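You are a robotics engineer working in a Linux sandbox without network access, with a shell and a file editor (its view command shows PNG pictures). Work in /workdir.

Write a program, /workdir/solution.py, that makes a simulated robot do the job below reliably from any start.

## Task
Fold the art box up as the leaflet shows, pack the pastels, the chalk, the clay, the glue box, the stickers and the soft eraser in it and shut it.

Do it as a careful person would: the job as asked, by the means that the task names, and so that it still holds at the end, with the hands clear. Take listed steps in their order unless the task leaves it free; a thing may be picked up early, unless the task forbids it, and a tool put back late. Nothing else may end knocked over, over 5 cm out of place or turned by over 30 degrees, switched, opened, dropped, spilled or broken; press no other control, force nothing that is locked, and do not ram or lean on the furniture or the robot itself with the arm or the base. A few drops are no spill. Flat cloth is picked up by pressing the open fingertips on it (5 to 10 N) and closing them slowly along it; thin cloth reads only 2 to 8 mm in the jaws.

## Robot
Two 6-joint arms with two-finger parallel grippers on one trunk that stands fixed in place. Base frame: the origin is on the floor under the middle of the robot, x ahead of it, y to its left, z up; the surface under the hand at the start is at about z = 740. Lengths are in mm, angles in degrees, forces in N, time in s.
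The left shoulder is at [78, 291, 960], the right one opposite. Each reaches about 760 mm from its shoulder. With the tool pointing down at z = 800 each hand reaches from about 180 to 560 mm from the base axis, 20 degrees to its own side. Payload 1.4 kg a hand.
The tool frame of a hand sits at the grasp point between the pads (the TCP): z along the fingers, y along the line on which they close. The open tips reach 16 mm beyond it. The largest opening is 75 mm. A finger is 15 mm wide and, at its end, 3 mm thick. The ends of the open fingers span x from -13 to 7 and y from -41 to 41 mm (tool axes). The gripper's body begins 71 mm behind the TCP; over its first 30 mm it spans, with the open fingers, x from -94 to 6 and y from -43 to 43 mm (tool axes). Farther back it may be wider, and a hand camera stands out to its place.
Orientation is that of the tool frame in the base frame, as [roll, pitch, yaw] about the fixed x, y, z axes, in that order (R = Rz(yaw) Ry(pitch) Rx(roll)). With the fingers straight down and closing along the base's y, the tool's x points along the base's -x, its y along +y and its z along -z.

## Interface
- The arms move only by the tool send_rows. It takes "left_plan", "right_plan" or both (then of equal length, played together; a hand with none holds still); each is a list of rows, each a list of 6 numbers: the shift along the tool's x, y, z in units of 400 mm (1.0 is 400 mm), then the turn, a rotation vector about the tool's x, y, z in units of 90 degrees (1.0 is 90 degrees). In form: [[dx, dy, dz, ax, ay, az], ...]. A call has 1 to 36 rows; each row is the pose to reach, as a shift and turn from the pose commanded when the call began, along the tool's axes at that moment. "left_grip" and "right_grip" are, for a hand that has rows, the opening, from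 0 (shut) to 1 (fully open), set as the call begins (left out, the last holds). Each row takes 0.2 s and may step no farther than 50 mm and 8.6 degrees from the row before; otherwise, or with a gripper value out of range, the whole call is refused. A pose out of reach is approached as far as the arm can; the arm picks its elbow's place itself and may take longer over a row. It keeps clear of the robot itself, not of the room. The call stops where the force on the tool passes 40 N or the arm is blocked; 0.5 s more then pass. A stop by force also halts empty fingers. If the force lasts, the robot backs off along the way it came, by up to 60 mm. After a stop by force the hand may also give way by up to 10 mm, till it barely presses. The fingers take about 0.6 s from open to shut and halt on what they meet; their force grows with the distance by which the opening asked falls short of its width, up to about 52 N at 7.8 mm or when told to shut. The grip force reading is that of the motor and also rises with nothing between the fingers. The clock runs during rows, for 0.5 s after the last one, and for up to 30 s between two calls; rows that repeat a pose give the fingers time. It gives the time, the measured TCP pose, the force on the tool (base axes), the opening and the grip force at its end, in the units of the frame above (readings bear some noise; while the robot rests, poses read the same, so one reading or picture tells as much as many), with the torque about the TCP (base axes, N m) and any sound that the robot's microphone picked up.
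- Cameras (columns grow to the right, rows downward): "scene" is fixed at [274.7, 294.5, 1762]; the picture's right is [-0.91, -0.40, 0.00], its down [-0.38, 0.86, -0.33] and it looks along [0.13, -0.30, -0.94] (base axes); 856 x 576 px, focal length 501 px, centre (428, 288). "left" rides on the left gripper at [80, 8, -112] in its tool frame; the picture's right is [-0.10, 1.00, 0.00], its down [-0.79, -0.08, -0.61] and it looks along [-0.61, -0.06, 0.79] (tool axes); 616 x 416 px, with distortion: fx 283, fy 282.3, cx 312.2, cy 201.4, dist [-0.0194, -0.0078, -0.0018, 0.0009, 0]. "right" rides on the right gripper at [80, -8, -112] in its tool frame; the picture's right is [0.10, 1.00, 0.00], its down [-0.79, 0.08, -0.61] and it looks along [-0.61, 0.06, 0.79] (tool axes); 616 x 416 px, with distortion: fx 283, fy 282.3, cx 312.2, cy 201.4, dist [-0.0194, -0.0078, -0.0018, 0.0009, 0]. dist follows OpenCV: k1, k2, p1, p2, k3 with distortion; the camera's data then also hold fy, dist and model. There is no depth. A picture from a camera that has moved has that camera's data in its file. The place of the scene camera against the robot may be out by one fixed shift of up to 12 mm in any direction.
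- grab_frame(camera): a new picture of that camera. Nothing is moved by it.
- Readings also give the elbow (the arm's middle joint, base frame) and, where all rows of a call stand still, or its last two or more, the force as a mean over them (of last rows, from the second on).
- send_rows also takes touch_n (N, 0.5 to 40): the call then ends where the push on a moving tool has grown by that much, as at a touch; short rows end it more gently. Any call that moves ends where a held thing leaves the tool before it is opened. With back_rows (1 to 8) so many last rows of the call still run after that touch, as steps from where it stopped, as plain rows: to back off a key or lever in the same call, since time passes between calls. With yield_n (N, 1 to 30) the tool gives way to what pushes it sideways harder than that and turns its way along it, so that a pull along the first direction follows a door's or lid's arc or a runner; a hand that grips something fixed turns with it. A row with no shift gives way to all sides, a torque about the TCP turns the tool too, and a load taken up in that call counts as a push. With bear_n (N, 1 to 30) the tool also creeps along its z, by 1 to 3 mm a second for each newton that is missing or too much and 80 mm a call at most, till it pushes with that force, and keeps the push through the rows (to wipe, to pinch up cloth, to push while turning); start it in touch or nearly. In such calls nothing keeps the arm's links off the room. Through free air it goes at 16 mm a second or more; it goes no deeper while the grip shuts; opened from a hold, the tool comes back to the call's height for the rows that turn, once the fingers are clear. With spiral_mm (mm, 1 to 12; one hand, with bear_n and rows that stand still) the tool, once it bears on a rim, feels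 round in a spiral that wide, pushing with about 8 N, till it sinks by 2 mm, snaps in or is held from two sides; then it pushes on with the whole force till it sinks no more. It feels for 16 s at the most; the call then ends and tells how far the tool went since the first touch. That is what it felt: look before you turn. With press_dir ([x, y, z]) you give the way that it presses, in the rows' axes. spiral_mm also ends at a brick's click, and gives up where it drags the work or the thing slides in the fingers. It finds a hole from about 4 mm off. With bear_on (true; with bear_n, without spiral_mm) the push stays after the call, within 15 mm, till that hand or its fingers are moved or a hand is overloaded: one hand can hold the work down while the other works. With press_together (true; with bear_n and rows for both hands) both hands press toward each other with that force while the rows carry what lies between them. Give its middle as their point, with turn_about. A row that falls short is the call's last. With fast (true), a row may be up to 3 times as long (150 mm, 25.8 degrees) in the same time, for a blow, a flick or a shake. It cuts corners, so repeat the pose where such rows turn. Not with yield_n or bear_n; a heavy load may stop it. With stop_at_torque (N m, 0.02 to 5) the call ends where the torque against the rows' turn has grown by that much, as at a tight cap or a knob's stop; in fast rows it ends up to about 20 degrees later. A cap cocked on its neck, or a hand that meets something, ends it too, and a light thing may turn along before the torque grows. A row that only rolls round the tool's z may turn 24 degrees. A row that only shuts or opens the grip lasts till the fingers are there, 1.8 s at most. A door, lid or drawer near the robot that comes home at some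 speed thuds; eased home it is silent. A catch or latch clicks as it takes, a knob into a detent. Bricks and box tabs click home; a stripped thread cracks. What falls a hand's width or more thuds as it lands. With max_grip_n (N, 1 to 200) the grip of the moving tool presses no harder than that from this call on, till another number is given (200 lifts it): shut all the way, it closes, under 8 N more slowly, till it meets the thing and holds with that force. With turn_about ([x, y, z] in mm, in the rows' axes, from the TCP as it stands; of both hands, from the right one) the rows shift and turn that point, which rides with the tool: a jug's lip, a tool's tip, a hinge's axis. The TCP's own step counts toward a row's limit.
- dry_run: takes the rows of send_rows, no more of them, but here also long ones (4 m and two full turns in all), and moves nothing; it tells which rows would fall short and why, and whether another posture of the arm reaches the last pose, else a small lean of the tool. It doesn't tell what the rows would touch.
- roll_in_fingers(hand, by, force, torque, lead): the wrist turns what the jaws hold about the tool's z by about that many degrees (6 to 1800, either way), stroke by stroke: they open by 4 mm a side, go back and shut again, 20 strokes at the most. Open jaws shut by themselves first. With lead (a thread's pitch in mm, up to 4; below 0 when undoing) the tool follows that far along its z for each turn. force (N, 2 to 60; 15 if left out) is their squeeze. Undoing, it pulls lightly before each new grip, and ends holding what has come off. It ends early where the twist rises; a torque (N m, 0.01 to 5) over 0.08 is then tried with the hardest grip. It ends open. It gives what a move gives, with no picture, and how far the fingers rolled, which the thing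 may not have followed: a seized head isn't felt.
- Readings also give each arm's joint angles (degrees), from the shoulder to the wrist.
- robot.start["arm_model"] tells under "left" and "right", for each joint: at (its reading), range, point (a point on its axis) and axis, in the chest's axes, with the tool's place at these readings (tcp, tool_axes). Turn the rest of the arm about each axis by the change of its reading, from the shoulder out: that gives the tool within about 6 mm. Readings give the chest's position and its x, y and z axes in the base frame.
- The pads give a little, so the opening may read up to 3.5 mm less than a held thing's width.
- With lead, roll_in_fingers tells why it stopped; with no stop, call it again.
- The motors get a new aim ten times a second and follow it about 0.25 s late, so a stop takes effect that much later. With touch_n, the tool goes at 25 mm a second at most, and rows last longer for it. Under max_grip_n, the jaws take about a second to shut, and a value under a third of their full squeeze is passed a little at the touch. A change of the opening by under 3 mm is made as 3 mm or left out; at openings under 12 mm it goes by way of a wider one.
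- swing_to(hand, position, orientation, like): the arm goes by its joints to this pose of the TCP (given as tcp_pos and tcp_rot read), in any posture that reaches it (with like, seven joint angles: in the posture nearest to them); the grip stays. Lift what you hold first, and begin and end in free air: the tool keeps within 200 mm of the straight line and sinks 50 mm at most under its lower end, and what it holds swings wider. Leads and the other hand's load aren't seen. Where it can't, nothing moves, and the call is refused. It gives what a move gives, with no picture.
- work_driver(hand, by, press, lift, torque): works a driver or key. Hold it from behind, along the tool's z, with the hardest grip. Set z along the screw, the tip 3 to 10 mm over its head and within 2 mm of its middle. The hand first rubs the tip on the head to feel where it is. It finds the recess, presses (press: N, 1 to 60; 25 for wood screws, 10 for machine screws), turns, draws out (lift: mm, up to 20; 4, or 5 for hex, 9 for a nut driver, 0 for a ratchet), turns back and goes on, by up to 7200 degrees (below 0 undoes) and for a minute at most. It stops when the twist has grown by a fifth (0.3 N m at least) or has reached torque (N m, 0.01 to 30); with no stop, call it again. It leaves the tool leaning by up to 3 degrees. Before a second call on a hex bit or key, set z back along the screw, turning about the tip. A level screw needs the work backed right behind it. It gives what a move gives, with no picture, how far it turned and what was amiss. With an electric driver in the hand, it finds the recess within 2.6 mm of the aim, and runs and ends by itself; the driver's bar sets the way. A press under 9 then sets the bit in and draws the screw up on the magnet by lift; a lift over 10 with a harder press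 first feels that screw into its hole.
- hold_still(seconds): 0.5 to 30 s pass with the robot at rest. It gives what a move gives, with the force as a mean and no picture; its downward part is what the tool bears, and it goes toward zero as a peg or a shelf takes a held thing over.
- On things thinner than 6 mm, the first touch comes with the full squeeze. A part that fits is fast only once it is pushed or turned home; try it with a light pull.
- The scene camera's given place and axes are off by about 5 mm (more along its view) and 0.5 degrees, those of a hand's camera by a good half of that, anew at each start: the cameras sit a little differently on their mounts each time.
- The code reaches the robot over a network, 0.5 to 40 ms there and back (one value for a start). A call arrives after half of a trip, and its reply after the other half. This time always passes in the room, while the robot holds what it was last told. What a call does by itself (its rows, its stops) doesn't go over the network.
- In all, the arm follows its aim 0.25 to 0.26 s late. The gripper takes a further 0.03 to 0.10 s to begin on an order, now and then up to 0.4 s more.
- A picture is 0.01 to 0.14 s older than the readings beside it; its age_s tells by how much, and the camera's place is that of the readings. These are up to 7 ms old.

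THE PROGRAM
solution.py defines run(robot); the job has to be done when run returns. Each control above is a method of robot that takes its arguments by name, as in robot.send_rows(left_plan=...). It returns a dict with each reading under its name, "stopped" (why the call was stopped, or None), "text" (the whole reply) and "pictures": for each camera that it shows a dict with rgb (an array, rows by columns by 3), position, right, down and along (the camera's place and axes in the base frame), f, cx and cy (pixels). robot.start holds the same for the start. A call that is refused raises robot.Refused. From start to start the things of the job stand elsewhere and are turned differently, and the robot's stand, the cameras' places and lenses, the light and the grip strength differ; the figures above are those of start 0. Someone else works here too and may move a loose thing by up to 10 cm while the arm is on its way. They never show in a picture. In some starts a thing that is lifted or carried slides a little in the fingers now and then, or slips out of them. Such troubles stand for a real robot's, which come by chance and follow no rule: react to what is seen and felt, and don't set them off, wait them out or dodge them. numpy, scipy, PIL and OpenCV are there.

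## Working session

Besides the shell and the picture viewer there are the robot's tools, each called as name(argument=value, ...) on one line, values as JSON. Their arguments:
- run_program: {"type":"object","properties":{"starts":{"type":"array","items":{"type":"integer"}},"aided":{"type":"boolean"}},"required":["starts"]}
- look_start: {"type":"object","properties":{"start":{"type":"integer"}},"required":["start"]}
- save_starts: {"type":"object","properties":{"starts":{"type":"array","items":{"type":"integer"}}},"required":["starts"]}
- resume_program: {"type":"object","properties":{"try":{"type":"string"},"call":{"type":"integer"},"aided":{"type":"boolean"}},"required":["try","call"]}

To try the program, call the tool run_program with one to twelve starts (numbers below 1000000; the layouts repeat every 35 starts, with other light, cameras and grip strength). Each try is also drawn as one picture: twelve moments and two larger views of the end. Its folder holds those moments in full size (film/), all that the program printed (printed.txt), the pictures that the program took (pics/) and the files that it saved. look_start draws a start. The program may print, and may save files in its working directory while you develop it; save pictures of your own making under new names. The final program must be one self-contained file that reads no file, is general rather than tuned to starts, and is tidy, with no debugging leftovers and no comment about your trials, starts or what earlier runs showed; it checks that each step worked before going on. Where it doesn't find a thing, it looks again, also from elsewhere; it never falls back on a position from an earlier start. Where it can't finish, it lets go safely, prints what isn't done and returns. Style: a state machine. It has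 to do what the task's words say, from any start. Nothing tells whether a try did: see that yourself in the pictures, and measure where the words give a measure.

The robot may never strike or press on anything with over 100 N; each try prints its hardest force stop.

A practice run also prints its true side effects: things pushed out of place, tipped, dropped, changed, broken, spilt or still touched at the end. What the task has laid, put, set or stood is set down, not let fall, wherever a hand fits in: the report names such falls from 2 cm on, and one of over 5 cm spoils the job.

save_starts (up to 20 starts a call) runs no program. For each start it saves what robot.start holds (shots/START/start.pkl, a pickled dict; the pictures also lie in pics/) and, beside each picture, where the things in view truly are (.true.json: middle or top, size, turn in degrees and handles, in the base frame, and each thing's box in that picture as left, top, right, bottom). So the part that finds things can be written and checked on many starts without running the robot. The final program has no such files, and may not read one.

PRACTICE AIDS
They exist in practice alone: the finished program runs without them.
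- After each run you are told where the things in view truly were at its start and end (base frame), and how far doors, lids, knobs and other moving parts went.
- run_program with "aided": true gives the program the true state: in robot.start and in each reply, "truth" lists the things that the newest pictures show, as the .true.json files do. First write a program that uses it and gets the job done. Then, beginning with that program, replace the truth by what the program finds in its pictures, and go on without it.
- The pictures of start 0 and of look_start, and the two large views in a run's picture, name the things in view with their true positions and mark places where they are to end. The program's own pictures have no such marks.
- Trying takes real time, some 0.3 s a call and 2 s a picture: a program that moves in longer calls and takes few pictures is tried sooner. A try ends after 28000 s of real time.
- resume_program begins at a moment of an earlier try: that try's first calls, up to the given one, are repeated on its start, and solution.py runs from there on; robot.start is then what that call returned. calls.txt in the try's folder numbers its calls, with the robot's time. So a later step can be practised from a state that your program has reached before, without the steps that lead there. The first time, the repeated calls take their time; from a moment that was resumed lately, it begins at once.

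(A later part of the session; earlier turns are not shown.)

```bash
cd /workdir; cat src/a_math.py src/d_view.py; cat dev/sv.py dev/lib.py dev/ed.py
```

```text
"""Folds the art box from its flat blank, packs six things in it and shuts it.

Lengths are in mm, angles in degrees and forces in N. A pose is a 4 x 4 matrix.
"""
import contextlib
import copy
import functools
import itertools
import math
import re
from collections import Counter, namedtuple

import cv2
import numpy as np
from scipy import ndimage, optimize
from scipy.spatial.transform import Rotation

# ---------------------------------------------------------------- geometry

DOWN = np.array([0.0, 0.0, -1.0])


def sin(angle):
    return np.sin(np.radians(angle))


def cos(angle):
    return np.cos(np.radians(angle))


def unit(v):
    v = np.asarray(v, float)
    return v / np.linalg.norm(v, axis=-1, keepdims=True)


def rotv(v):
    """The rotation matrix of a rotation vector in radians."""
    return cv2.Rodrigues(np.asarray(v, float))[0]


def logr(R):
    return Rotation.from_matrix(R).as_rotvec()


def Rx(angle):
    return rotv([math.radians(angle), 0, 0])


def Ry(angle):
    return rotv([0, math.radians(angle), 0])


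def Rz(angle):
    return rotv([0, 0, math.radians(angle)])


def pose(p=(0, 0, 0), R=np.eye(3)):
    T = np.eye(4)
    T[:3, :3], T[:3, 3] = R, p
    return T


def inv(T):
    return pose(-T[:3, :3].T @ T[:3, 3], T[:3, :3].T)


def app(T, points):
    return np.asarray(points, float) @ T[:3, :3].T + T[:3, 3]


def up(T, height):
    return pose([0, 0, height]) @ T


def about(point, R):
    """The motion that turns by R about a point."""
    return pose(point, R) @ pose(-np.asarray(point, float))


def aim(z, x):
    """The orientation with this z axis and its x axis as near as can be to x."""
    z = unit(z)
    x = unit(np.asarray(x, float) - z * np.dot(x, z))
    return np.c_[x, np.cross(z, x), z]


def blend(A, B, part):
    return pose(A[:3, 3] + part * (B[:3, 3] - A[:3, 3]), A[:3, :3] @ rotv(part * logr(A[:3, :3].T @ B[:3, :3])))


def gap(A, B):
    """The distance and the angle between two poses."""
    trace = np.trace(A[:3, :3].T @ B[:3, :3])
    return np.array([np.linalg.norm(A[:3, 3] - B[:3, 3]), math.degrees(math.acos(np.clip((trace - 1) / 2, -1, 1)))])


def bearing(v):
    return math.degrees(math.atan2(v[1], v[0]))


def yaw_of(T):
    return bearing(T[:, 0])


def wrap(angle, period=360):
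    return (angle + period / 2) % period - period / 2


def outside(outline, points):
    """How far each point lies outside a convex outline; below 0 inside it."""
    sides = np.roll(outline, -1, 0) - outline
    rel = points[..., None, :2] - outline
    turns = sides[:, 0] * rel[..., 1] - sides[:, 1] * rel[..., 0]
    inside = (turns >= 0).all(-1) | (turns <= 0).all(-1)
    along = np.clip((rel * sides).sum(-1) / (sides * sides).sum(1), 0, 1)
    nearest = np.linalg.norm(rel - along[..., None] * sides, axis=-1).min(-1)
    return np.where(inside, -nearest, nearest)


def rectangle(length, width):
    return np.array([(-1, -1), (1, -1), (1, 1), (-1, 1)]) * [length / 2, width / 2]


class Block(namedtuple('Block', 'pose size')):
    """A solid with square corners."""

    def room(self, centres, radii):
        beyond = np.abs(app(inv(self.pose), centres)) - np.asarray(self.size) / 2
        return np.linalg.norm(np.maximum(beyond, 0), axis=-1) + np.minimum(beyond.max(-1), 0) - radii

    def aligned(self, other):
        """The same solid, with its frame turned to lie as nearly as it can like that of another."""
        turn = yaw_of(other.pose) - yaw_of(self.pose)
        return Block(self.pose @ pose(R=Rz(turn - wrap(turn, 90 if self.size[0] == self.size[1] else 180))), self.size)

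    def top(self):
        return self.pose[2, 3] + self.size[2] / 2

    def bottom(self):
        return self.pose[2, 3] - self.size[2] / 2

    def outline(self):
        """Points all over its middle plane."""
        return app(self.pose, np.array(list(itertools.product(np.linspace(-0.5, 0.5, 7), np.linspace(-0.5, 0.5, 4), [0]))) * self.size)

    def corners(self):
        return app(self.pose, np.array(list(itertools.product((-0.5, 0.5), repeat=3))) * self.size)


# ---------------------------------------------------------------- pictures

# A hue is (log red / green, log blue / green). All but the wood's own are taken relative to the table's wood.
WOOD_HUE, CARD_HUE = np.array([0.21, -0.34]), np.array([-0.2, 0.29])


def twist(v):
    """The motion of a small shift and a turn in degrees."""
    return pose(v[:3], rotv(np.radians(v[3:])))


def untwist(T):
    return np.r_[T[:3, 3], np.degrees(logr(T[:3, :3]))]


def sample(image, pixels):
    """An image's values at a grid of places between its pixels."""
    return cv2.remap(image, pixels.astype(np.float32), None, cv2.INTER_LINEAR, borderMode=cv2.BORDER_CONSTANT)


def reflected(picture):
    """A picture and its camera's data as they would be in the mirrored room."""
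    flip, rgb = np.array([1, -1, 1]), picture['rgb'][:, ::-1]
    return {**picture, 'rgb': rgb, 'cx': rgb.shape[1] - 1 - picture['cx'], 'position': picture['position'] * flip,
            'along': picture['along'] * flip, 'right': -picture['right'] * flip,
            'dist': picture.get('dist', np.zeros(5)) * [1, 1, 1, -1, 1]}


class Camera:
    """A camera, what its given place is off by, and the hue that wood has in its pictures."""

    def __init__(self, name, arm=None):
        self.name, self.arm, self.mount, self.wood = name, arm, np.zeros(6), None
        self.seat = self.latest = None  # its pose in the tool frame, and its latest view
        self.wobble = np.repeat([1.5, 0.35] if arm else [0.7, 0.05], 3)  # how far off a single picture may be


class View:
    """A picture, the pose that it was taken from, and which of its pixels are not hidden by the robot."""

    def __init__(self, camera, picture, balls):
        self.camera, self.q = camera, camera.arm and camera.arm.q
        self.given = pose(picture['position'], aim(picture['along'], picture['right']))
        self.focal = np.array([picture['f'], picture.get('fy', picture['f'])])
        self.centre, self.distortion = np.array([picture['cx'], picture['cy']]), picture.get('dist', np.zeros(5))
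        self.pose = self.expected()
        if camera.arm:
            camera.seat = inv(camera.arm.kin.forward(self.q)) @ self.pose
        camera.latest = self
        rgb = np.ascontiguousarray(picture['rgb'], np.float32)
        self.blue = cv2.GaussianBlur(rgb[..., 2], (0, 0), 0.7)
        red, light, blue = cv2.split(np.log(cv2.GaussianBlur(rgb, (0, 0), 1) + 4))
        hue = cv2.merge([red - light, blue - light])
        self.free = self.clear_of(*balls, light)
        if camera.wood is None:
            camera.wood = self.wood_hue(hue)
        self.hue = (hue - camera.wood).astype(np.float16)
        self.card, wood = self.like(CARD_HUE, 0.3), self.like((0, 0), 0.15)
        light -= np.median(np.r_[light[::4, ::4][wood[::4, ::4] > 0.9], 4.8])
        self.blank = (self.card * np.clip(light / 0.15 + 1, 0, 1) - wood).astype(np.float16)  # 1 on lit card, -1 on wood

    def expected(self, mount=None, kin=None):
        """The camera's pose by the calibration."""
        arm, T = self.camera.arm, self.given @ twist(self.camera.mount if mount is None else mount)
        return T if arm is None else (kin or arm.kin).forward(self.q) @ inv(arm.plain.forward(self.q)) @ T

    def wood_hue(self, hue):
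        """The hue, near the usual one, that much of the table ahead has, with the card's hue beside it."""
        pixels = self.project(np.stack(np.meshgrid(range(350, 700, 8), range(-400, 400, 8), [TABLE]), -1)[:, :, 0])
        hues = sample(hue, pixels)[sample(self.free, pixels) > 0.9]

        def near(middle, radius):
            return hues[np.linalg.norm(hues - middle, axis=1) < radius]

        wood = max(WOOD_HUE + list(itertools.product(np.arange(-0.2, 0.21, 0.02), repeat=2)),
                   key=lambda wood: len(near(wood, 0.04)) ** 0.5 + 0.7 * len(near(wood + CARD_HUE, 0.05)) ** 0.5)
        return np.median(np.vstack([near(wood, 0.06), wood]), 0)

    def like(self, hue, reach):
        """For each pixel 1 if it has this hue, falling to 0 at reach from it."""
        return np.clip(1.5 - 1.5 * cv2.magnitude(*cv2.split(self.hue - np.float32(hue))) / reach, 0, 1)

    def project(self, points):
        """The pixels of points; far outside the picture for what is behind the camera."""
        x, y, z = np.moveaxis(app(inv(self.pose), points), -1, 0)
        x, y = np.where(z > 20, x / np.maximum(z, 20), 9), y / np.maximum(z, 20)
        k1, k2, p1, p2, k3 = self.distortion
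        r = np.minimum(x * x + y * y, 3)
        gain = 1 + r * (k1 + r * (k2 + r * k3))
        bent = x * gain + 2 * p1 * x * y + p2 * (r + 2 * x * x), y * gain + p1 * (r + 2 * y * y) + 2 * p2 * x * y
        return np.stack(bent, -1) * self.focal + self.centre

    def meets(self, block):
        """1 for the pixels whose rays meet a block."""
        height, width = self.blue.shape
        flat = (np.stack(np.meshgrid(np.arange(1.5, width, 4), np.arange(1.5, height, 4)), -1) - self.centre) / self.focal
        r, T = (flat ** 2).sum(-1), inv(block.pose) @ self.pose
        rays = np.dstack([flat, 1 + r * (self.distortion[0] + r * self.distortion[1])]) @ T[:3, :3].T
        ends = np.array([(side * np.asarray(block.size) / 2 - T[:3, 3]) / rays for side in (-1, 1)])
        return cv2.resize(np.float32(ends.max(0).min(-1) > np.maximum(ends.min(0).max(-1), 0)), (width, height))

    def only(self, pixels):
        """The same view with only these pixels, less those that the trunk hides."""
        view = copy.copy(self)
        view.free = self.free * (pixels - self.meets(Block(TRUNK.pose, np.add(TRUNK.size, 8))) > 0.5)
        return view

    def clear_of(self, centres, radii, light):
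        """1 for the pixels that show neither these balls, nor the dark parts next to them, nor the trunk."""
        hidden = np.zeros(self.blue.shape, np.uint8)
        hulls = self.project(centres[:, None] + np.where(radii > 30, 1.3 * radii, radii)[:, None, None] * SPHERE)
        for hull in hulls[app(inv(self.pose), centres)[:, 2] - radii > 20]:
            cv2.fillConvexPoly(hidden, cv2.convexHull(hull.astype(np.int32)), 1)
        if self.camera.arm:
            dark = light < np.median(light[hidden > 0]) + 0.45
            hidden |= cv2.morphologyEx(cv2.dilate(hidden, np.ones((61, 61))) & dark, cv2.MORPH_OPEN, np.ones((5, 5)))
        slab = self.project(TRUNK.corners())
        if np.abs(slab).max() < 2000:
            cv2.fillConvexPoly(hidden, cv2.convexHull(slab.astype(np.int32)), 1)
        hidden = cv2.morphologyEx(hidden, cv2.MORPH_CLOSE, np.ones((13, 13)))
        return cv2.erode(1 - hidden, np.ones((7, 7)), borderValue=0).astype(np.float32)

    def steps_across(self, pixels, normals, radius, outline=False):
        """How strong an edge of card there is at each whole pixel within radius along each normal.

        With outline, only edges count that have something else than card beyond them.
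        """
        line = pixels[:, None] + np.arange(-radius - 4, radius + 5)[:, None] * normals[:, None]
        along = normals[:, None, ::-1] * [1.5, -1.5]
        blue = (sample(self.blue, line - along) + sample(self.blue, line) + sample(self.blue, line + along)) / 3
        card, free = sample(self.card, line), sample(self.free, line)
        drop = (blue[:, 2:-4] - blue[:, 4:-2]) / (np.maximum(blue[:, :-6], blue[:, 6:]) + 10)
        if outline:
            drop = np.maximum(drop, 0) * np.clip(1.3 - card[:, 6:], 0, 1)
        return np.maximum(drop, -0.7 * drop) * card[:, :-6] * free[:, :-6] * free[:, 6:]


SPHERE = unit([p for p in itertools.product((-1, 0, 1), repeat=3) if any(p)])
"""sv.py RUN: replays the survey's pictures"""
from ck import *
def replay(run):
    raw=pickle.load(open(f'/workdir/runs/{run}/views.pkl','rb'))
    arms={s:Arm(s,raw[0]['mirror']) for s in ('left','right')}; cams={'scene':Camera('scene'),**{s:a.camera for s,a in arms.items()}}; V=[]
    for r in raw:
        if r['cam']!='scene': arms[r['cam']].q=r['q']
        V.append(View(cams[r['cam']],r['pic'],r['balls'])); V[-1].raw=r
    b=find_blank(V[:14]); b=calibrate(b,V,2)[0]
    return V,b,arms
def sheet(V,extra=None,cols=4,out='/tmp/a.png'):
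    ims=[]
    for k,v in enumerate(V):
        im=np.ascontiguousarray(v.raw['pic']['rgb'][:,:,::-1]); im[v.free<.5]//=2
        if extra: extra(v,im)
        im=cv2.resize(im,(462,312),interpolation=cv2.INTER_AREA); cv2.putText(im,str(k),(5,20),0,.7,(0,0,255),2); ims.append(im)
    while len(ims)%cols: ims.append(ims[0]*0)
    cv2.imwrite(out,np.vstack([np.hstack(ims[i:i+cols]) for i in range(0,len(ims),cols)]))
"""development: all source parts in one namespace"""
import glob as _g, pickle, time
for _f in sorted(_g.glob('/workdir/src/*.py')): exec(compile(open(_f).read(),_f,'exec'))
np.set_printoptions(precision=1,suppress=True,linewidth=200)
import re,os
os.chdir('/workdir')
def sub(f,a,b,c=1):
    s=open(f).read(); assert s.count(a)>=1,(f,a); open(f,'w').write(s.replace(a,b) if c==0 else s.replace(a,b,c))
def between(f,a,b,new):
    s=open(f).read(); i=s.index(a); k=s.index(b,i) if b else len(s); open(f,'w').write(s[:i]+new+s[k:])
A,B,C,D,ET,EW,F,H,I,W,K=['src/'+n+'.py' for n in 'a_math b_arm c_box d_view e_track e_where f_body h_moves i_survey j_work k_job'.split()]
```

```bash
cd /workdir; cat src/j_work.py
```

```text
# ---------------------------------------------------------------- working on the box

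class Worker(Lookout):
    """Plans and does the single moves on the box."""
    hold = None  # the right hand's pose in the box's frame while it holds the front wall
    pressing = False  # whether the left hand holds the floor down
    locked = False  # whether the front wall is locked

    def follow(self, arm, path, opening=None, **options):
        """Moves through steps that are given in the box's frame."""
        self.go({arm: steps(path, self.box.floor)}, {} if opening is None else {arm: opening}, **options)

    def follow_both(self, left_path, right_path, openings=(), **options):
        self.go({self.left: steps(left_path, self.box.floor), self.right: steps(right_path, self.box.floor)}, openings, **options)

    def approach(self, arm, path, opening):
        self.travel(arm, self.box.floor @ steps(path)[0].pose, opening)

    def lift_off(self, arm, height=60):
        self.go({arm: [up(arm.pose, 5), up(arm.pose, height)]})

    def hold_down(self, arm, path, opening):
        self.approach(arm, path, opening)
        self.follow(arm, path[1], wait=1)
        self.follow(arm, path[2:], stride=5, wait=1)

    def hook(self, arm, path):
        self.approach(arm, path, HOOK_OPENING)
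        self.follow(arm, path[1], wait=1)
        self.follow(arm, path[2:4], stride=5, wait=1)
        self.follow(arm, path[4:6], stride=5, wait=1)
        self.follow(arm, path[6:], stride=8, turn=5)

    def settle(self, arm, T):
        """Goes to a pose close by and takes out what the arm's friction leaves it short by; gives the shift that this took."""
        self.go({arm: T}, stride=10, wait=1)
        miss = (T[:3, 3] - arm.pose[:3, 3]) * [1, 1, 0]
        if np.linalg.norm(miss) > 1.5:
            self.go({arm: pose(miss) @ T}, wait=1)
        return pose(miss)

    def drag(self, paths, checks=()):
        """Draws something along the table under the shut fingers of one hand or both.

        It ends early if at one of the steps in checks the fingers have come off.
        """
        for arm in filter(paths.get, (self.right, self.left)):
            self.travel(arm, paths[arm][0].pose, 0)
            paths[arm] = steps(paths[arm], self.settle(arm, paths[arm][1].pose))
        self.go({arm: path[2] for arm, path in paths.items()}, stride=5, wait=1)
        [self.rep('poked', arm) for arm in paths]
        for first, last in zip((3, *checks), (*checks, None)):
            if all(arm.pose[2, 3] > arm.goal[2, 3] - 7 for arm in paths):
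                self.go({arm: path[first:last] for arm, path in paths.items()}, stride=10, turn=3, wait=2)
                [self.rep('drawn', arm) for arm in paths]
        self.go({arm: [up(arm.pose, 3), up(arm.pose, 40)] for arm in paths}, stride=8)

    def drag_margin(self, arm, poses, force):
        """The margins of the commands that draw something through some poses, and of the joints as the hand is lifted off."""
        q = arm.pushing(arm.solve(poses)[0], pull_along(poses, force))
        return np.min([slack_of(q) + 4, arm.trunk_room(q) - 12, arm.solve(up(poses, 40))[1] + 4], 0)

    def best_pokes(self, arm, floors, rows):
        """The poses of a hand that stays on one spot of the flat card as far as it can while the box goes through some places."""
        def flat_under(spot):
            return any(abs(self.box[name][2, 2]) > 0.995 and outside(self.box.corners(name)[:, :2], app(self.box.floor, spot)) < -10
                       for name in NAMES)

        best = -np.inf, []
        for spot, stance in itertools.product(filter(flat_under, itertools.product((0, -65, 65), rows, [CARD / 2])), STANCES):
            points = np.array([app(floor, spot) for floor in floors])
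            poses = pokes(arm, points, *stance)
            margins = np.minimum(self.drag_margin(arm, poses, 12), self.table.depth(points) - 15)
            if margins[0] > 6:
                margins = np.min([margins] + [self.margin(arm, up(poses, height), 0, skip=['partner']) for height in (0, 40)], 0)
            count = (margins > 6).cumprod().sum()
            worth = 30 * count + margins[:count].min(initial=20) + (abs(spot[1]) - abs(spot[0])) / 12 - abs(stance[0]) / 4
            best = max(best, (worth, poses[:count]), key=lambda pair: pair[0])
        return best[1]

    def plan_drag(self, place):
        """The places through which the box can be drawn toward a place, and the hands' poses.

        The box lags behind the fingers, so they go farther than it is to. One hand alone cannot turn it.
        """
        here, front, back, lag = self.box.floor, (-115, -55), (113, 175, 230, 280), 0.8
        for goal, rows in ((place, {self.left: back, self.right: front}), (pose(place[:3, 3], here[:3, :3]), {self.right: front + (55,)})):
            travel = max(np.linalg.norm(app(goal, spot) - app(here, spot)) for spot in ([0, -115, 0], [0, 280, 0]))
            parts = np.linspace(0, np.clip(230 / (travel + 1), 0.5, 1 / lag), 9)
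            poses = {arm: self.best_pokes(arm, [blend(here, goal, part) for part in parts], rows[arm]) for arm in rows}
            count = min(map(len, poses.values())) if len(rows) > 1 else min(len(poses[self.right]), 4)
            if count > 2:
                return [blend(here, goal, lag * part) for part in parts[:count]], {arm: path[:count] for arm, path in poses.items()}
        raise NoWay('the hands cannot draw the box to its place')

    def drag_box(self, floors, poses, force):
        self.drag({arm: drag_path(path, force) for arm, path in poses.items()})
        self.box, self.pressing = self.box.but(floors[-1]), False
        self.look(2.5 * ON_TABLE)

    def hold_floor(self, place):
        """Holds the floor down with the left hand; a box that has strayed from its place is drawn back first."""
        if (gap(self.box.floor, place) > [35, 8]).any():
            self.lift_off(self.left, 70 * self.pressing)
            self.drag_box(*self.plan_drag(place), 10)
            self.rest(self.right)
        if not self.pressing:
            on_top = (opening for opening in (OPEN, 50, 25) if self.table.depth(app(self.box.floor, [-opening / 2 - 4, 84, 0])) > 28)
            self.hold_down(self.left, FLOOR_PRESS, next(on_top, 0))
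            self.pressing = True

    def hold_front(self):
        if self.hold is None:
            self.approach(self.right, up(FRONT_HOLD, 55), 28)
            self.follow(self.right, FRONT_HOLD, wait=1)
            self.grip(self.right, 0, max_grip_n=200)
            self.rep('front', self.right)
            if not 5 < self.right.opening < 14:
                raise Trouble('the front wall is not in the jaws')
            self.hold = FRONT_HOLD
        if self.pressing:
            self.lift_off(self.left, 70)
            self.pressing = False

    def release_front(self):
        if self.hold is not None:
            self.grip(self.right, 30)
            self.lift_off(self.right, 55)
            self.hold = None

    def room_for(self, box):
        """The least room round a box."""
        rim = rim_of(box)[::4]
        return min([block.room(rim, 0).min() for block in (TRUNK, *self.blocks.values())])

    def leeway(self, box):
        """What it is worth that a box leaves room round itself, and over each thing for a hand."""
        rim = rim_of(box)[::4]
        return min(self.room_for(box), 40) / 5 + sum(min(block.room(rim * [1, 1, 0] + [0, 0, block.pose[2, 3]], 0).min() - 60, 0) / 4 for block in self.things())

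    def places(self, wanted=None):
        """Where the box could be put, each place with its worth: the nearer to the wanted place or to where it is, the better.

        At a wanted place it is let go, so the table has to reach under its back wall, where the lid weighs on it.
        """
        here = self.box.floor
        if self.hold is None:
            shifts = itertools.product((0, 7, 14, 21), (0, -12, 12)) if self.pressing else [(0, 0)]
            return [(-5 * any(shift) - np.hypot(*shift) / 8, pose([*shift, 0]) @ here) for shift in shifts]
        grid = itertools.product(range(345, 521, 25), range(-180, 96, 25), range(-38, 46, 8))
        places = [T for T in itertools.starmap(on_table, grid) if self.table.depth(T[:3, 3]) > 70]
        if wanted is None:
            return [(0, here)] + [(-3 - gap(here, T) @ [0.02, 0.1], T) for T in places]
        return [(self.leeway(self.box.but(T)) - gap(wanted, T) @ [0.1, 0.25] + min(self.table.depth(app(T, [0, 100, 0])) - 35, 0), T)
                for T in [here] + places]

    def best_way(self, arm, ways, places=None):
        """The best of some ways to do a step: (worth, place for the box, way), or None."""
        partner, options, best = self.other(arm), [], None
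        costs, spots = map(np.array, zip(*places or [(0, self.box.floor)]))

        @functools.cache
        def free(k):
            return k == 0 or min(self.room_for(self.box.but(blend(self.box.floor, spots[k], part))) for part in (1, 0.7, 0.35)) > 12

        for way in ways:
            if self.hold is not None and way.partner is None:
                way = way._replace(partner=[box.floor @ self.hold for box in way.states])
            slack = arm.solve(spots[:, None] @ poses_of(way.path))[1].min(1)
            if way.partner:
                slack = np.minimum(slack, partner.solve(spots[:, None] @ np.array(way.partner))[1].min(1))
            options += [(way.worth + costs[k], min(slack[k], 12), k, way) for k in np.flatnonzero(slack > 2)]
        options = (option for option in sorted(options, key=lambda option: -option[0] - option[1]) if free(option[2]))
        for worth, margin, k, way in itertools.islice(options, 1500):
            least = max(2, best[0] - worth) if best else 2
            if best and margin <= least:
                break
            postures = arm.solve(spots[k] @ poses_of(way.path))[0]
            others = partner.solve(spots[k] @ np.array(way.partner))[0] if way.partner else [None] * len(postures)
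            for box, q, opening, other in list(zip(way.states, postures, way.openings, others))[::-1]:
                box = box.but(spots[k] @ box.floor)
                margin = min(margin, self.room(arm, q, opening, box, other, PANELS))
                if other is not None and margin > least:
                    margin = min(margin, self.room(partner, other, 20, touching=PANELS, skip=[*PANELS, 'partner']))
                if self.hold is not None and margin > least:
                    margin = min(margin, self.room_for(box))
                if margin <= least:
                    break
            else:
                best = worth + margin, spots[k], way
        return best

    def choose(self, arm, ways, wanted=None):
        """Chooses one of some ways to do a step and a place for the box, and takes the box there."""
        best = self.best_way(arm, ways, self.places(wanted))
        if best is None:
            raise NoWay(f'the {arm.name} hand cannot reach its work')
        worth, place, way = best
        self.log('plan', round(worth), *[(place[:2, 3].round(), round(yaw_of(place)))] * int(gap(place, self.box.floor).max() > 0.1))
        if gap(place, self.box.floor).max() > 0.1:
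            self.nudge(place) if self.pressing else self.present(place)
        return way

    def nudge(self, place):
        """Slides the box a little way under the hand that holds it down."""
        shift = place[:3, 3] - self.box.floor[:3, 3]
        poses, force = [self.left.goal, pose(shift) @ self.left.goal], FLOOR_PRESS[-1].force
        self.go({self.left: drag_path(poses, 12)[2:]}, stride=5, wait=2)
        self.go({self.left: Step(poses[-1], force)}, stride=5, wait=1)
        self.box = self.box.but(place)
        self.look()

    def present(self, place):
        """Slides the box to a place by its front wall, its back raised off the table."""
        lift = 12 if self.box.angles['back'] < 15 else 3
        self.travel(self.left, pose([330, 380, 960], FRONT_GRIP))
        self.go({self.right: [floor @ self.hold for floor in (tilted(self.box.floor, lift), tilted(place, lift), place)]},
                turn=5, wait=1)
        self.box = self.box.but(place)
        self.look(back=(-5, 60))

    def slip_over(self, arm, grip):
        self.travel(arm, grip @ pose([0, 0, -FOLD_ENTRY]), FOLD_OPENING)
        self.go({arm: grip}, wait=1)

    def fold(self, arm, panel, ways, dwell=0):
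        """Grips a panel, takes the box through the states of one of the ways, and lets go.

        A crease that is folded right over is held there for dwell rows, so that it springs back less.
        """
        way = self.choose(arm, ways)
        grip = inv(way.states[1][panel]) @ way.path[1].pose
        states = [box.but(self.box.floor @ box.floor) for box in way.states[1:-1]]
        if gap(states[0].floor, self.box.floor)[1] > 5:
            self.go({self.right: states[0].floor @ self.hold}, turn=4, wait=1)
            self.box = self.box.but(states[0].floor)
            self.look(IN_HAND, back=(-20, 10))

        def both(states):
            paths = {arm: [box[panel] @ grip for box in states]}
            return paths if self.hold is None else {**paths, self.right: [box.floor @ self.hold for box in states]}

        self.slip_over(arm, self.box[panel] @ grip)
        self.go(both(states[:1]), {arm: 0}, wait=3, max_grip_n=200)
        self.rep('grip', arm)
        if arm.opening < 1:
            raise Trouble(f'the {panel.replace("_", " ")} is not in the jaws')
        self.go(both(states[1:13]), wait=1 + dwell * (states[12].angles[panel] > 135))
        self.rep('bent', arm)
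        self.go(both(states[13:]), wait=1)
        self.box = states[-1]
        self.grip(arm, 12, 2)
        self.grip(arm, 25, 1)
        self.go({arm: arm.goal @ pose([0, 0, -FOLD_ENTRY])})

    def sweep(self, arm, way):
        self.approach(arm, way.path, way.openings[0])
        self.follow(arm, way.path[1], wait=1)
        for opening, stage in itertools.groupby(zip(way.openings[2:], way.path[2:]), key=lambda pair: pair[0]):
            self.follow(arm, [step for _, step in stage], opening, stride=10, wait=0 if opening else 2, max_grip_n=200)
            self.rep(f'swept {opening}', arm)


# ---------------------------------------------------------------- moving things

GRIP_FORCE, DRAW_FORCE, OVER_WALLS = 12, 6, 62
Load = namedtuple('Load', 'name pose size')  # what a hand carries, with its pose in the tool frame


class Mover(Worker):
    """Picks things up and sets them down."""

    def thing_margin(self, arm, poses, opening, name):
        """The margins of a hand that works on a thing while the other one rests."""
        partner = self.other(arm)
        return self.margin(arm, poses, opening, other=partner.solve(REST[partner.side])[0], touching=['floor'], skip=[name])

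    def plan_move(self, name, targets, block=None):
        """The best arm, grasp and target (worth, pose) for moving a thing; None if there is none."""
        if not targets:
            return None
        block, best = block or self.blocks[name], (-np.inf, None)
        choices, (worths, goals) = grasps(block.size), map(np.array, zip(*targets))
        for arm in (self.left, self.right):
            def margins(poses, openings, height):
                return np.minimum(np.min([self.thing_margin(arm, up(poses, h), openings, name) for h in (0, height / 2, height)], 0), 8)

            picks = margins(block.pose @ np.array([g.pose for g in choices]), [min(g.width + 26, OPEN) for g in choices], 40)
            for grasp, margin in sorted(zip(choices, picks), key=lambda pair: -pair[0].worth - pair[1]):
                if margin > 2 and grasp.worth + margin + worths.max() + 8 > best[0]:
                    puts = margins(goals @ grasp.held, grasp.width + 8, OVER_WALLS)
                    scores = np.where(puts > 0, grasp.worth + margin + worths + puts, -np.inf)
                    best = max(best, (scores.max(), (arm, grasp, goals[scores.argmax()])), key=lambda pair: pair[0])
        return best[1]

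    def slides(self, name):
        """The free ways (worth, shifts, arm) along which one of the arms might draw a thing over the table."""
        others = [other.room for key, other in self.blocks.items() if key != name] + [functools.partial(self.box.room, skip=['floor'])]
        outline = self.blocks[name].outline()
        crowding = min([room(outline, 0).min() for room in others] + [self.table.depth(outline).min() - 10])
        for turn, length in itertools.product(range(0, 360, 15), (25, 60, 100, 140, 180)):
            shifts = np.linspace(0, length, 7)[:, None] * Rz(turn)[:, 0]
            swept = outline + shifts[1:, None]
            rooms = np.min([room(swept, 0) for room in others] + [self.table.depth(swept) - 10], (0, 2))
            steady = min(*handle_on(self.blocks[name], shifts[-1])[1], 12)
            for arm in (self.left, self.right):
                awkward = stretch(arm, swept[-1].mean(0)) / 12 + max(stretch(arm, outline.mean(0)) - 250, 0) / 6
                if rooms.min() > min(10, crowding - 1):
                    yield min(rooms[-1], 40) / 3 + min(rooms.min(), 25) / 3 + 1.5 * steady - awkward - length / 50, shifts, arm

    def plan_draw(self, name, targets, tries):
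        """The best way (arm, where the thing ends, the hand's poses) to draw a thing toward where it can be picked up, or None.

        The more tries there have been, the more it is left to chance, so that one that failed is not made over again.
        """
        block, fallback, random = self.blocks[name], None, np.random.default_rng(tries)

        def awkward(block):
            return min(stretch(arm, block.pose[:3, 3]) for arm in (self.left, self.right))

        def ways(arm, shifts):
            toward = unit((arm.kin.base - block.pose[:3, 3]) * [1, 1, 0]) @ block.pose[:3, :2]
            middle, spare = handle_on(block, shifts[-1])
            offsets = [np.clip(part * toward, np.minimum(11 - spare, 0), np.maximum(spare - 11, 0)) for part in (0, 30, -30)]
            for offset, stance in itertools.product(offsets, STANCES + CLOSE_STANCES + FAR_STANCES):
                poses = pokes(arm, app(block.pose, [*middle + offset, block.size[2] / 2]) + shifts, *stance)
                margin = arm.solve(poses)[1].min() > 3 and min(self.drag_margin(arm, poses, DRAW_FORCE).min(), 15)
                margin = margin > 3 and min(self.thing_margin(arm, poses, 0, name).min(), margin)
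                if margin > 3:
                    yield margin - np.abs(stance) @ [0.17, 0.01, 0.03] - 8 * (stance in FAR_STANCES) - np.linalg.norm(offset) / 4, poses

        for _, shifts, arm in sorted(self.slides(name), key=lambda slide: random.normal(0, 0.7 * tries) - slide[0])[:60]:
            _, poses = max(ways(arm, shifts), key=lambda way: way[0], default=(0, None))
            end = Block(pose(shifts[-1]) @ block.pose, block.size)
            if poses is not None and self.plan_move(name, targets, end):
                return arm, end, poses
            if poses is not None and awkward(end) < awkward(block) - 35:
                fallback = fallback or (arm, end, poses)
        return fallback

    def hover(self, arm, T, opening):
        """Goes to where the hand's camera sees what lies at a grasp, and takes pictures."""
        poses = np.array([T @ pose([0, 0, -back]) for back in range(120, 39, -20)])
        margins = np.minimum(self.margin(arm, poses, opening), 8)
        if margins.max() < 0:
            return []
        self.travel(arm, poses[margins.argmax()], opening)
        return [self.see(arm.camera), self.see(self.scene)]

    def still_there(self, arm, name, T):
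        """Looks at a thing from over a pose, and tells whether it lies as it was thought to."""
        before = self.blocks[name]
        self.rest(self.other(arm))
        self.find_again(name, self.hover(arm, T, OPEN))
        block = self.blocks[name] = self.blocks[name].aligned(before)
        self.log('  pick', name, arm.side, gap(block.pose, before.pose))
        return block.size == before.size and (gap(block.pose, before.pose) < [8, 8]).all()

    def draw(self, name, arm, end, poses):
        before = self.blocks[name]
        if self.still_there(arm, name, poses[0]):
            self.drag({arm: drag_path(pose(self.blocks[name].pose[:3, 3] - before.pose[:3, 3]) @ poses, DRAW_FORCE)}, checks=(4, 6))
            self.blocks[name] = end
            self.find_again(name, self.hover(arm, poses[-1], OPEN))
            self.log('  drawn', name, gap(self.blocks[name].aligned(end).pose, end.pose))

    def grasp(self, name, arm, grasp):
        """Tries to pick a thing up, and tells whether it is in the hand."""
        if not self.still_there(arm, name, self.blocks[name].pose @ grasp.pose):
            return False
        T = self.blocks[name].pose @ grasp.pose
        self.travel(arm, up(T, 32), min(grasp.width + 26, OPEN))
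        self.settle(arm, T)
        self.rep('at ' + name, arm)
        if arm.pose[2, 3] < T[2, 3] + 7:
            self.grip(arm, 0, 6, max_grip_n=GRIP_FORCE)
        if abs(arm.opening - grasp.width + 1.5) < 5:
            arm.load = Load(name, inv(grasp.held), self.blocks.pop(name).size)
        else:
            self.grip(arm, min(grasp.width + 26, OPEN))
        self.go({arm: [up(T, 15), up(T, 40)]}, stride=10)
        self.rep('lifted', arm)
        return arm.load is not None

    def riders(self, name):
        """The things that lie on a thing."""
        block = self.blocks[name]
        return [key for key, other in self.blocks.items() if key in THINGS and other.bottom() > block.bottom() + 6
                and block.room(other.outline() * [1, 1, 0] + [0, 0, block.top()], 0).min() < 1]

    def pick(self, name, targets):
        """Picks a thing up, after freeing it and drawing it nearer if need be. Gives the arm, the grasp and the target, or None."""
        for rider in self.riders(name):
            self.park(rider, [self.box])
        for tries in range(8):
            plan = self.plan_move(name, targets)
            if plan is None:
                plan = self.plan_draw(name, targets, tries)
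                if plan is None:
                    return None
                self.log('draw', name, self.blocks[name].pose[:2, 3].round(), plan[1].pose[:2, 3].round())
                self.draw(name, *plan)
            elif self.grasp(name, *plan[:2]):
                return plan
        raise Trouble(f'the {name} does not come into the hand')

    def move_thing(self, name, targets):
        """Takes a thing to one of the targets and looks where it lies; False if there is no way to."""
        plan = self.pick(name, targets)
        if plan is None:
            return False
        arm, grasp, target = plan
        T, size = target @ grasp.held, arm.load.size
        self.travel(arm, up(T, OVER_WALLS))
        self.settle(arm, up(T, 12))
        self.go({arm: Step(pose((T[:3, 3] - arm.pose[:3, 3]) * [0.5, 0.5, 0]) @ T, (0, 0, -2))}, stride=4, wait=1)
        self.rep('put', arm)
        self.grip(arm, grasp.width + 8)
        arm.load, self.blocks[name] = None, Block(target, size)
        self.go({arm: [up(T, 20), up(T, OVER_WALLS)]}, stride=12)
        self.find_again(name, looks=1)
        self.log('  put', name, gap(self.blocks[name].aligned(Block(target, size)).pose, target))
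        return True

    def free_spots(self, name, boxes):
        """The best places (worth, pose) for a thing, clear of the box in these states: on the table, or else on another thing."""
        block, found = self.blocks[name], []
        radius, height = np.hypot(*block.size[:2]) / 2, block.size[2] / 2
        spots = np.array(list(itertools.product(range(130, 631, 20), range(-700, 701, 20), [TABLE + height])))
        room = np.min([other.room(spots, radius + 25 * (key == 'table')) for key, other in self.blocks.items() if key != name]
                      + [box.room(spots, radius + 10) for box in boxes] + [self.table.depth(spots) - radius + 5], 0)
        for arm in (self.left, self.right):
            worth = np.minimum(room, 40) / 4 - np.maximum(stretch(arm, spots), 70) / 10 - np.linalg.norm(spots - block.pose[:3, 3], axis=1) / 60
            worth[room <= 20] = -np.inf
            found += [(worth[k], pose(spots[k], Rz(yaw))) for k in np.argsort(-worth)[:25] if room[k] > 20 for yaw in range(0, 360, 90)]
        for key, base in self.blocks.items():
            if key in THINGS and key != name and base.size[1] >= 30 and base.bottom() < TABLE + 2 and not self.riders(key):
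                T = base.pose @ pose([0, 0, base.size[2] / 2 + height])
                if min(box.room(Block(T, block.size).outline() * [1, 1, 0] + [0, 0, TABLE], 0).min() for box in boxes) > 25:
                    found += [(-18 - gap(T, block.pose)[0] / 60, T @ pose(R=Rz(yaw))) for yaw in (0, 180)]
        return found

    def park(self, name, boxes):
        if not self.move_thing(name, self.free_spots(name, boxes)):
            raise Trouble(f'the {name} cannot be moved to a better place')

    def let_go(self, arm):
        """Frees a hand after trouble: what it carries is set down where it is, and it backs away."""
        load, arm.load = arm.load, None
        if load is not None:
            T = arm.pose @ load.pose
            self.blocks[load.name] = Block(pose([*T[:2, 3], TABLE + load.size[2] / 2], Rz(yaw_of(T))), load.size)
            if arm.opening > 20 and 'left the tool' not in str(self.reply['stopped']):
                with contextlib.suppress(Trouble):
                    self.go({arm: up(arm.pose, self.blocks[load.name].pose[2, 3] - T[2, 3])}, touch_n=6)
        with contextlib.suppress(Trouble):
            self.go({arm: arm.pose}, {arm: min(arm.opening + 20, OPEN)}, wait=3, max_grip_n=200)
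            if arm.pose[2, 3] < TABLE + 130:
                ways = np.array([up(arm.pose @ pose([0, 0, -back]), 60 - back) for back in (60, 40, 20, 0)])
                self.go({arm: ways[np.argmax(np.minimum(self.margin(arm, ways, arm.opening, touching=()), 10))]}, stride=12)
        return load
```

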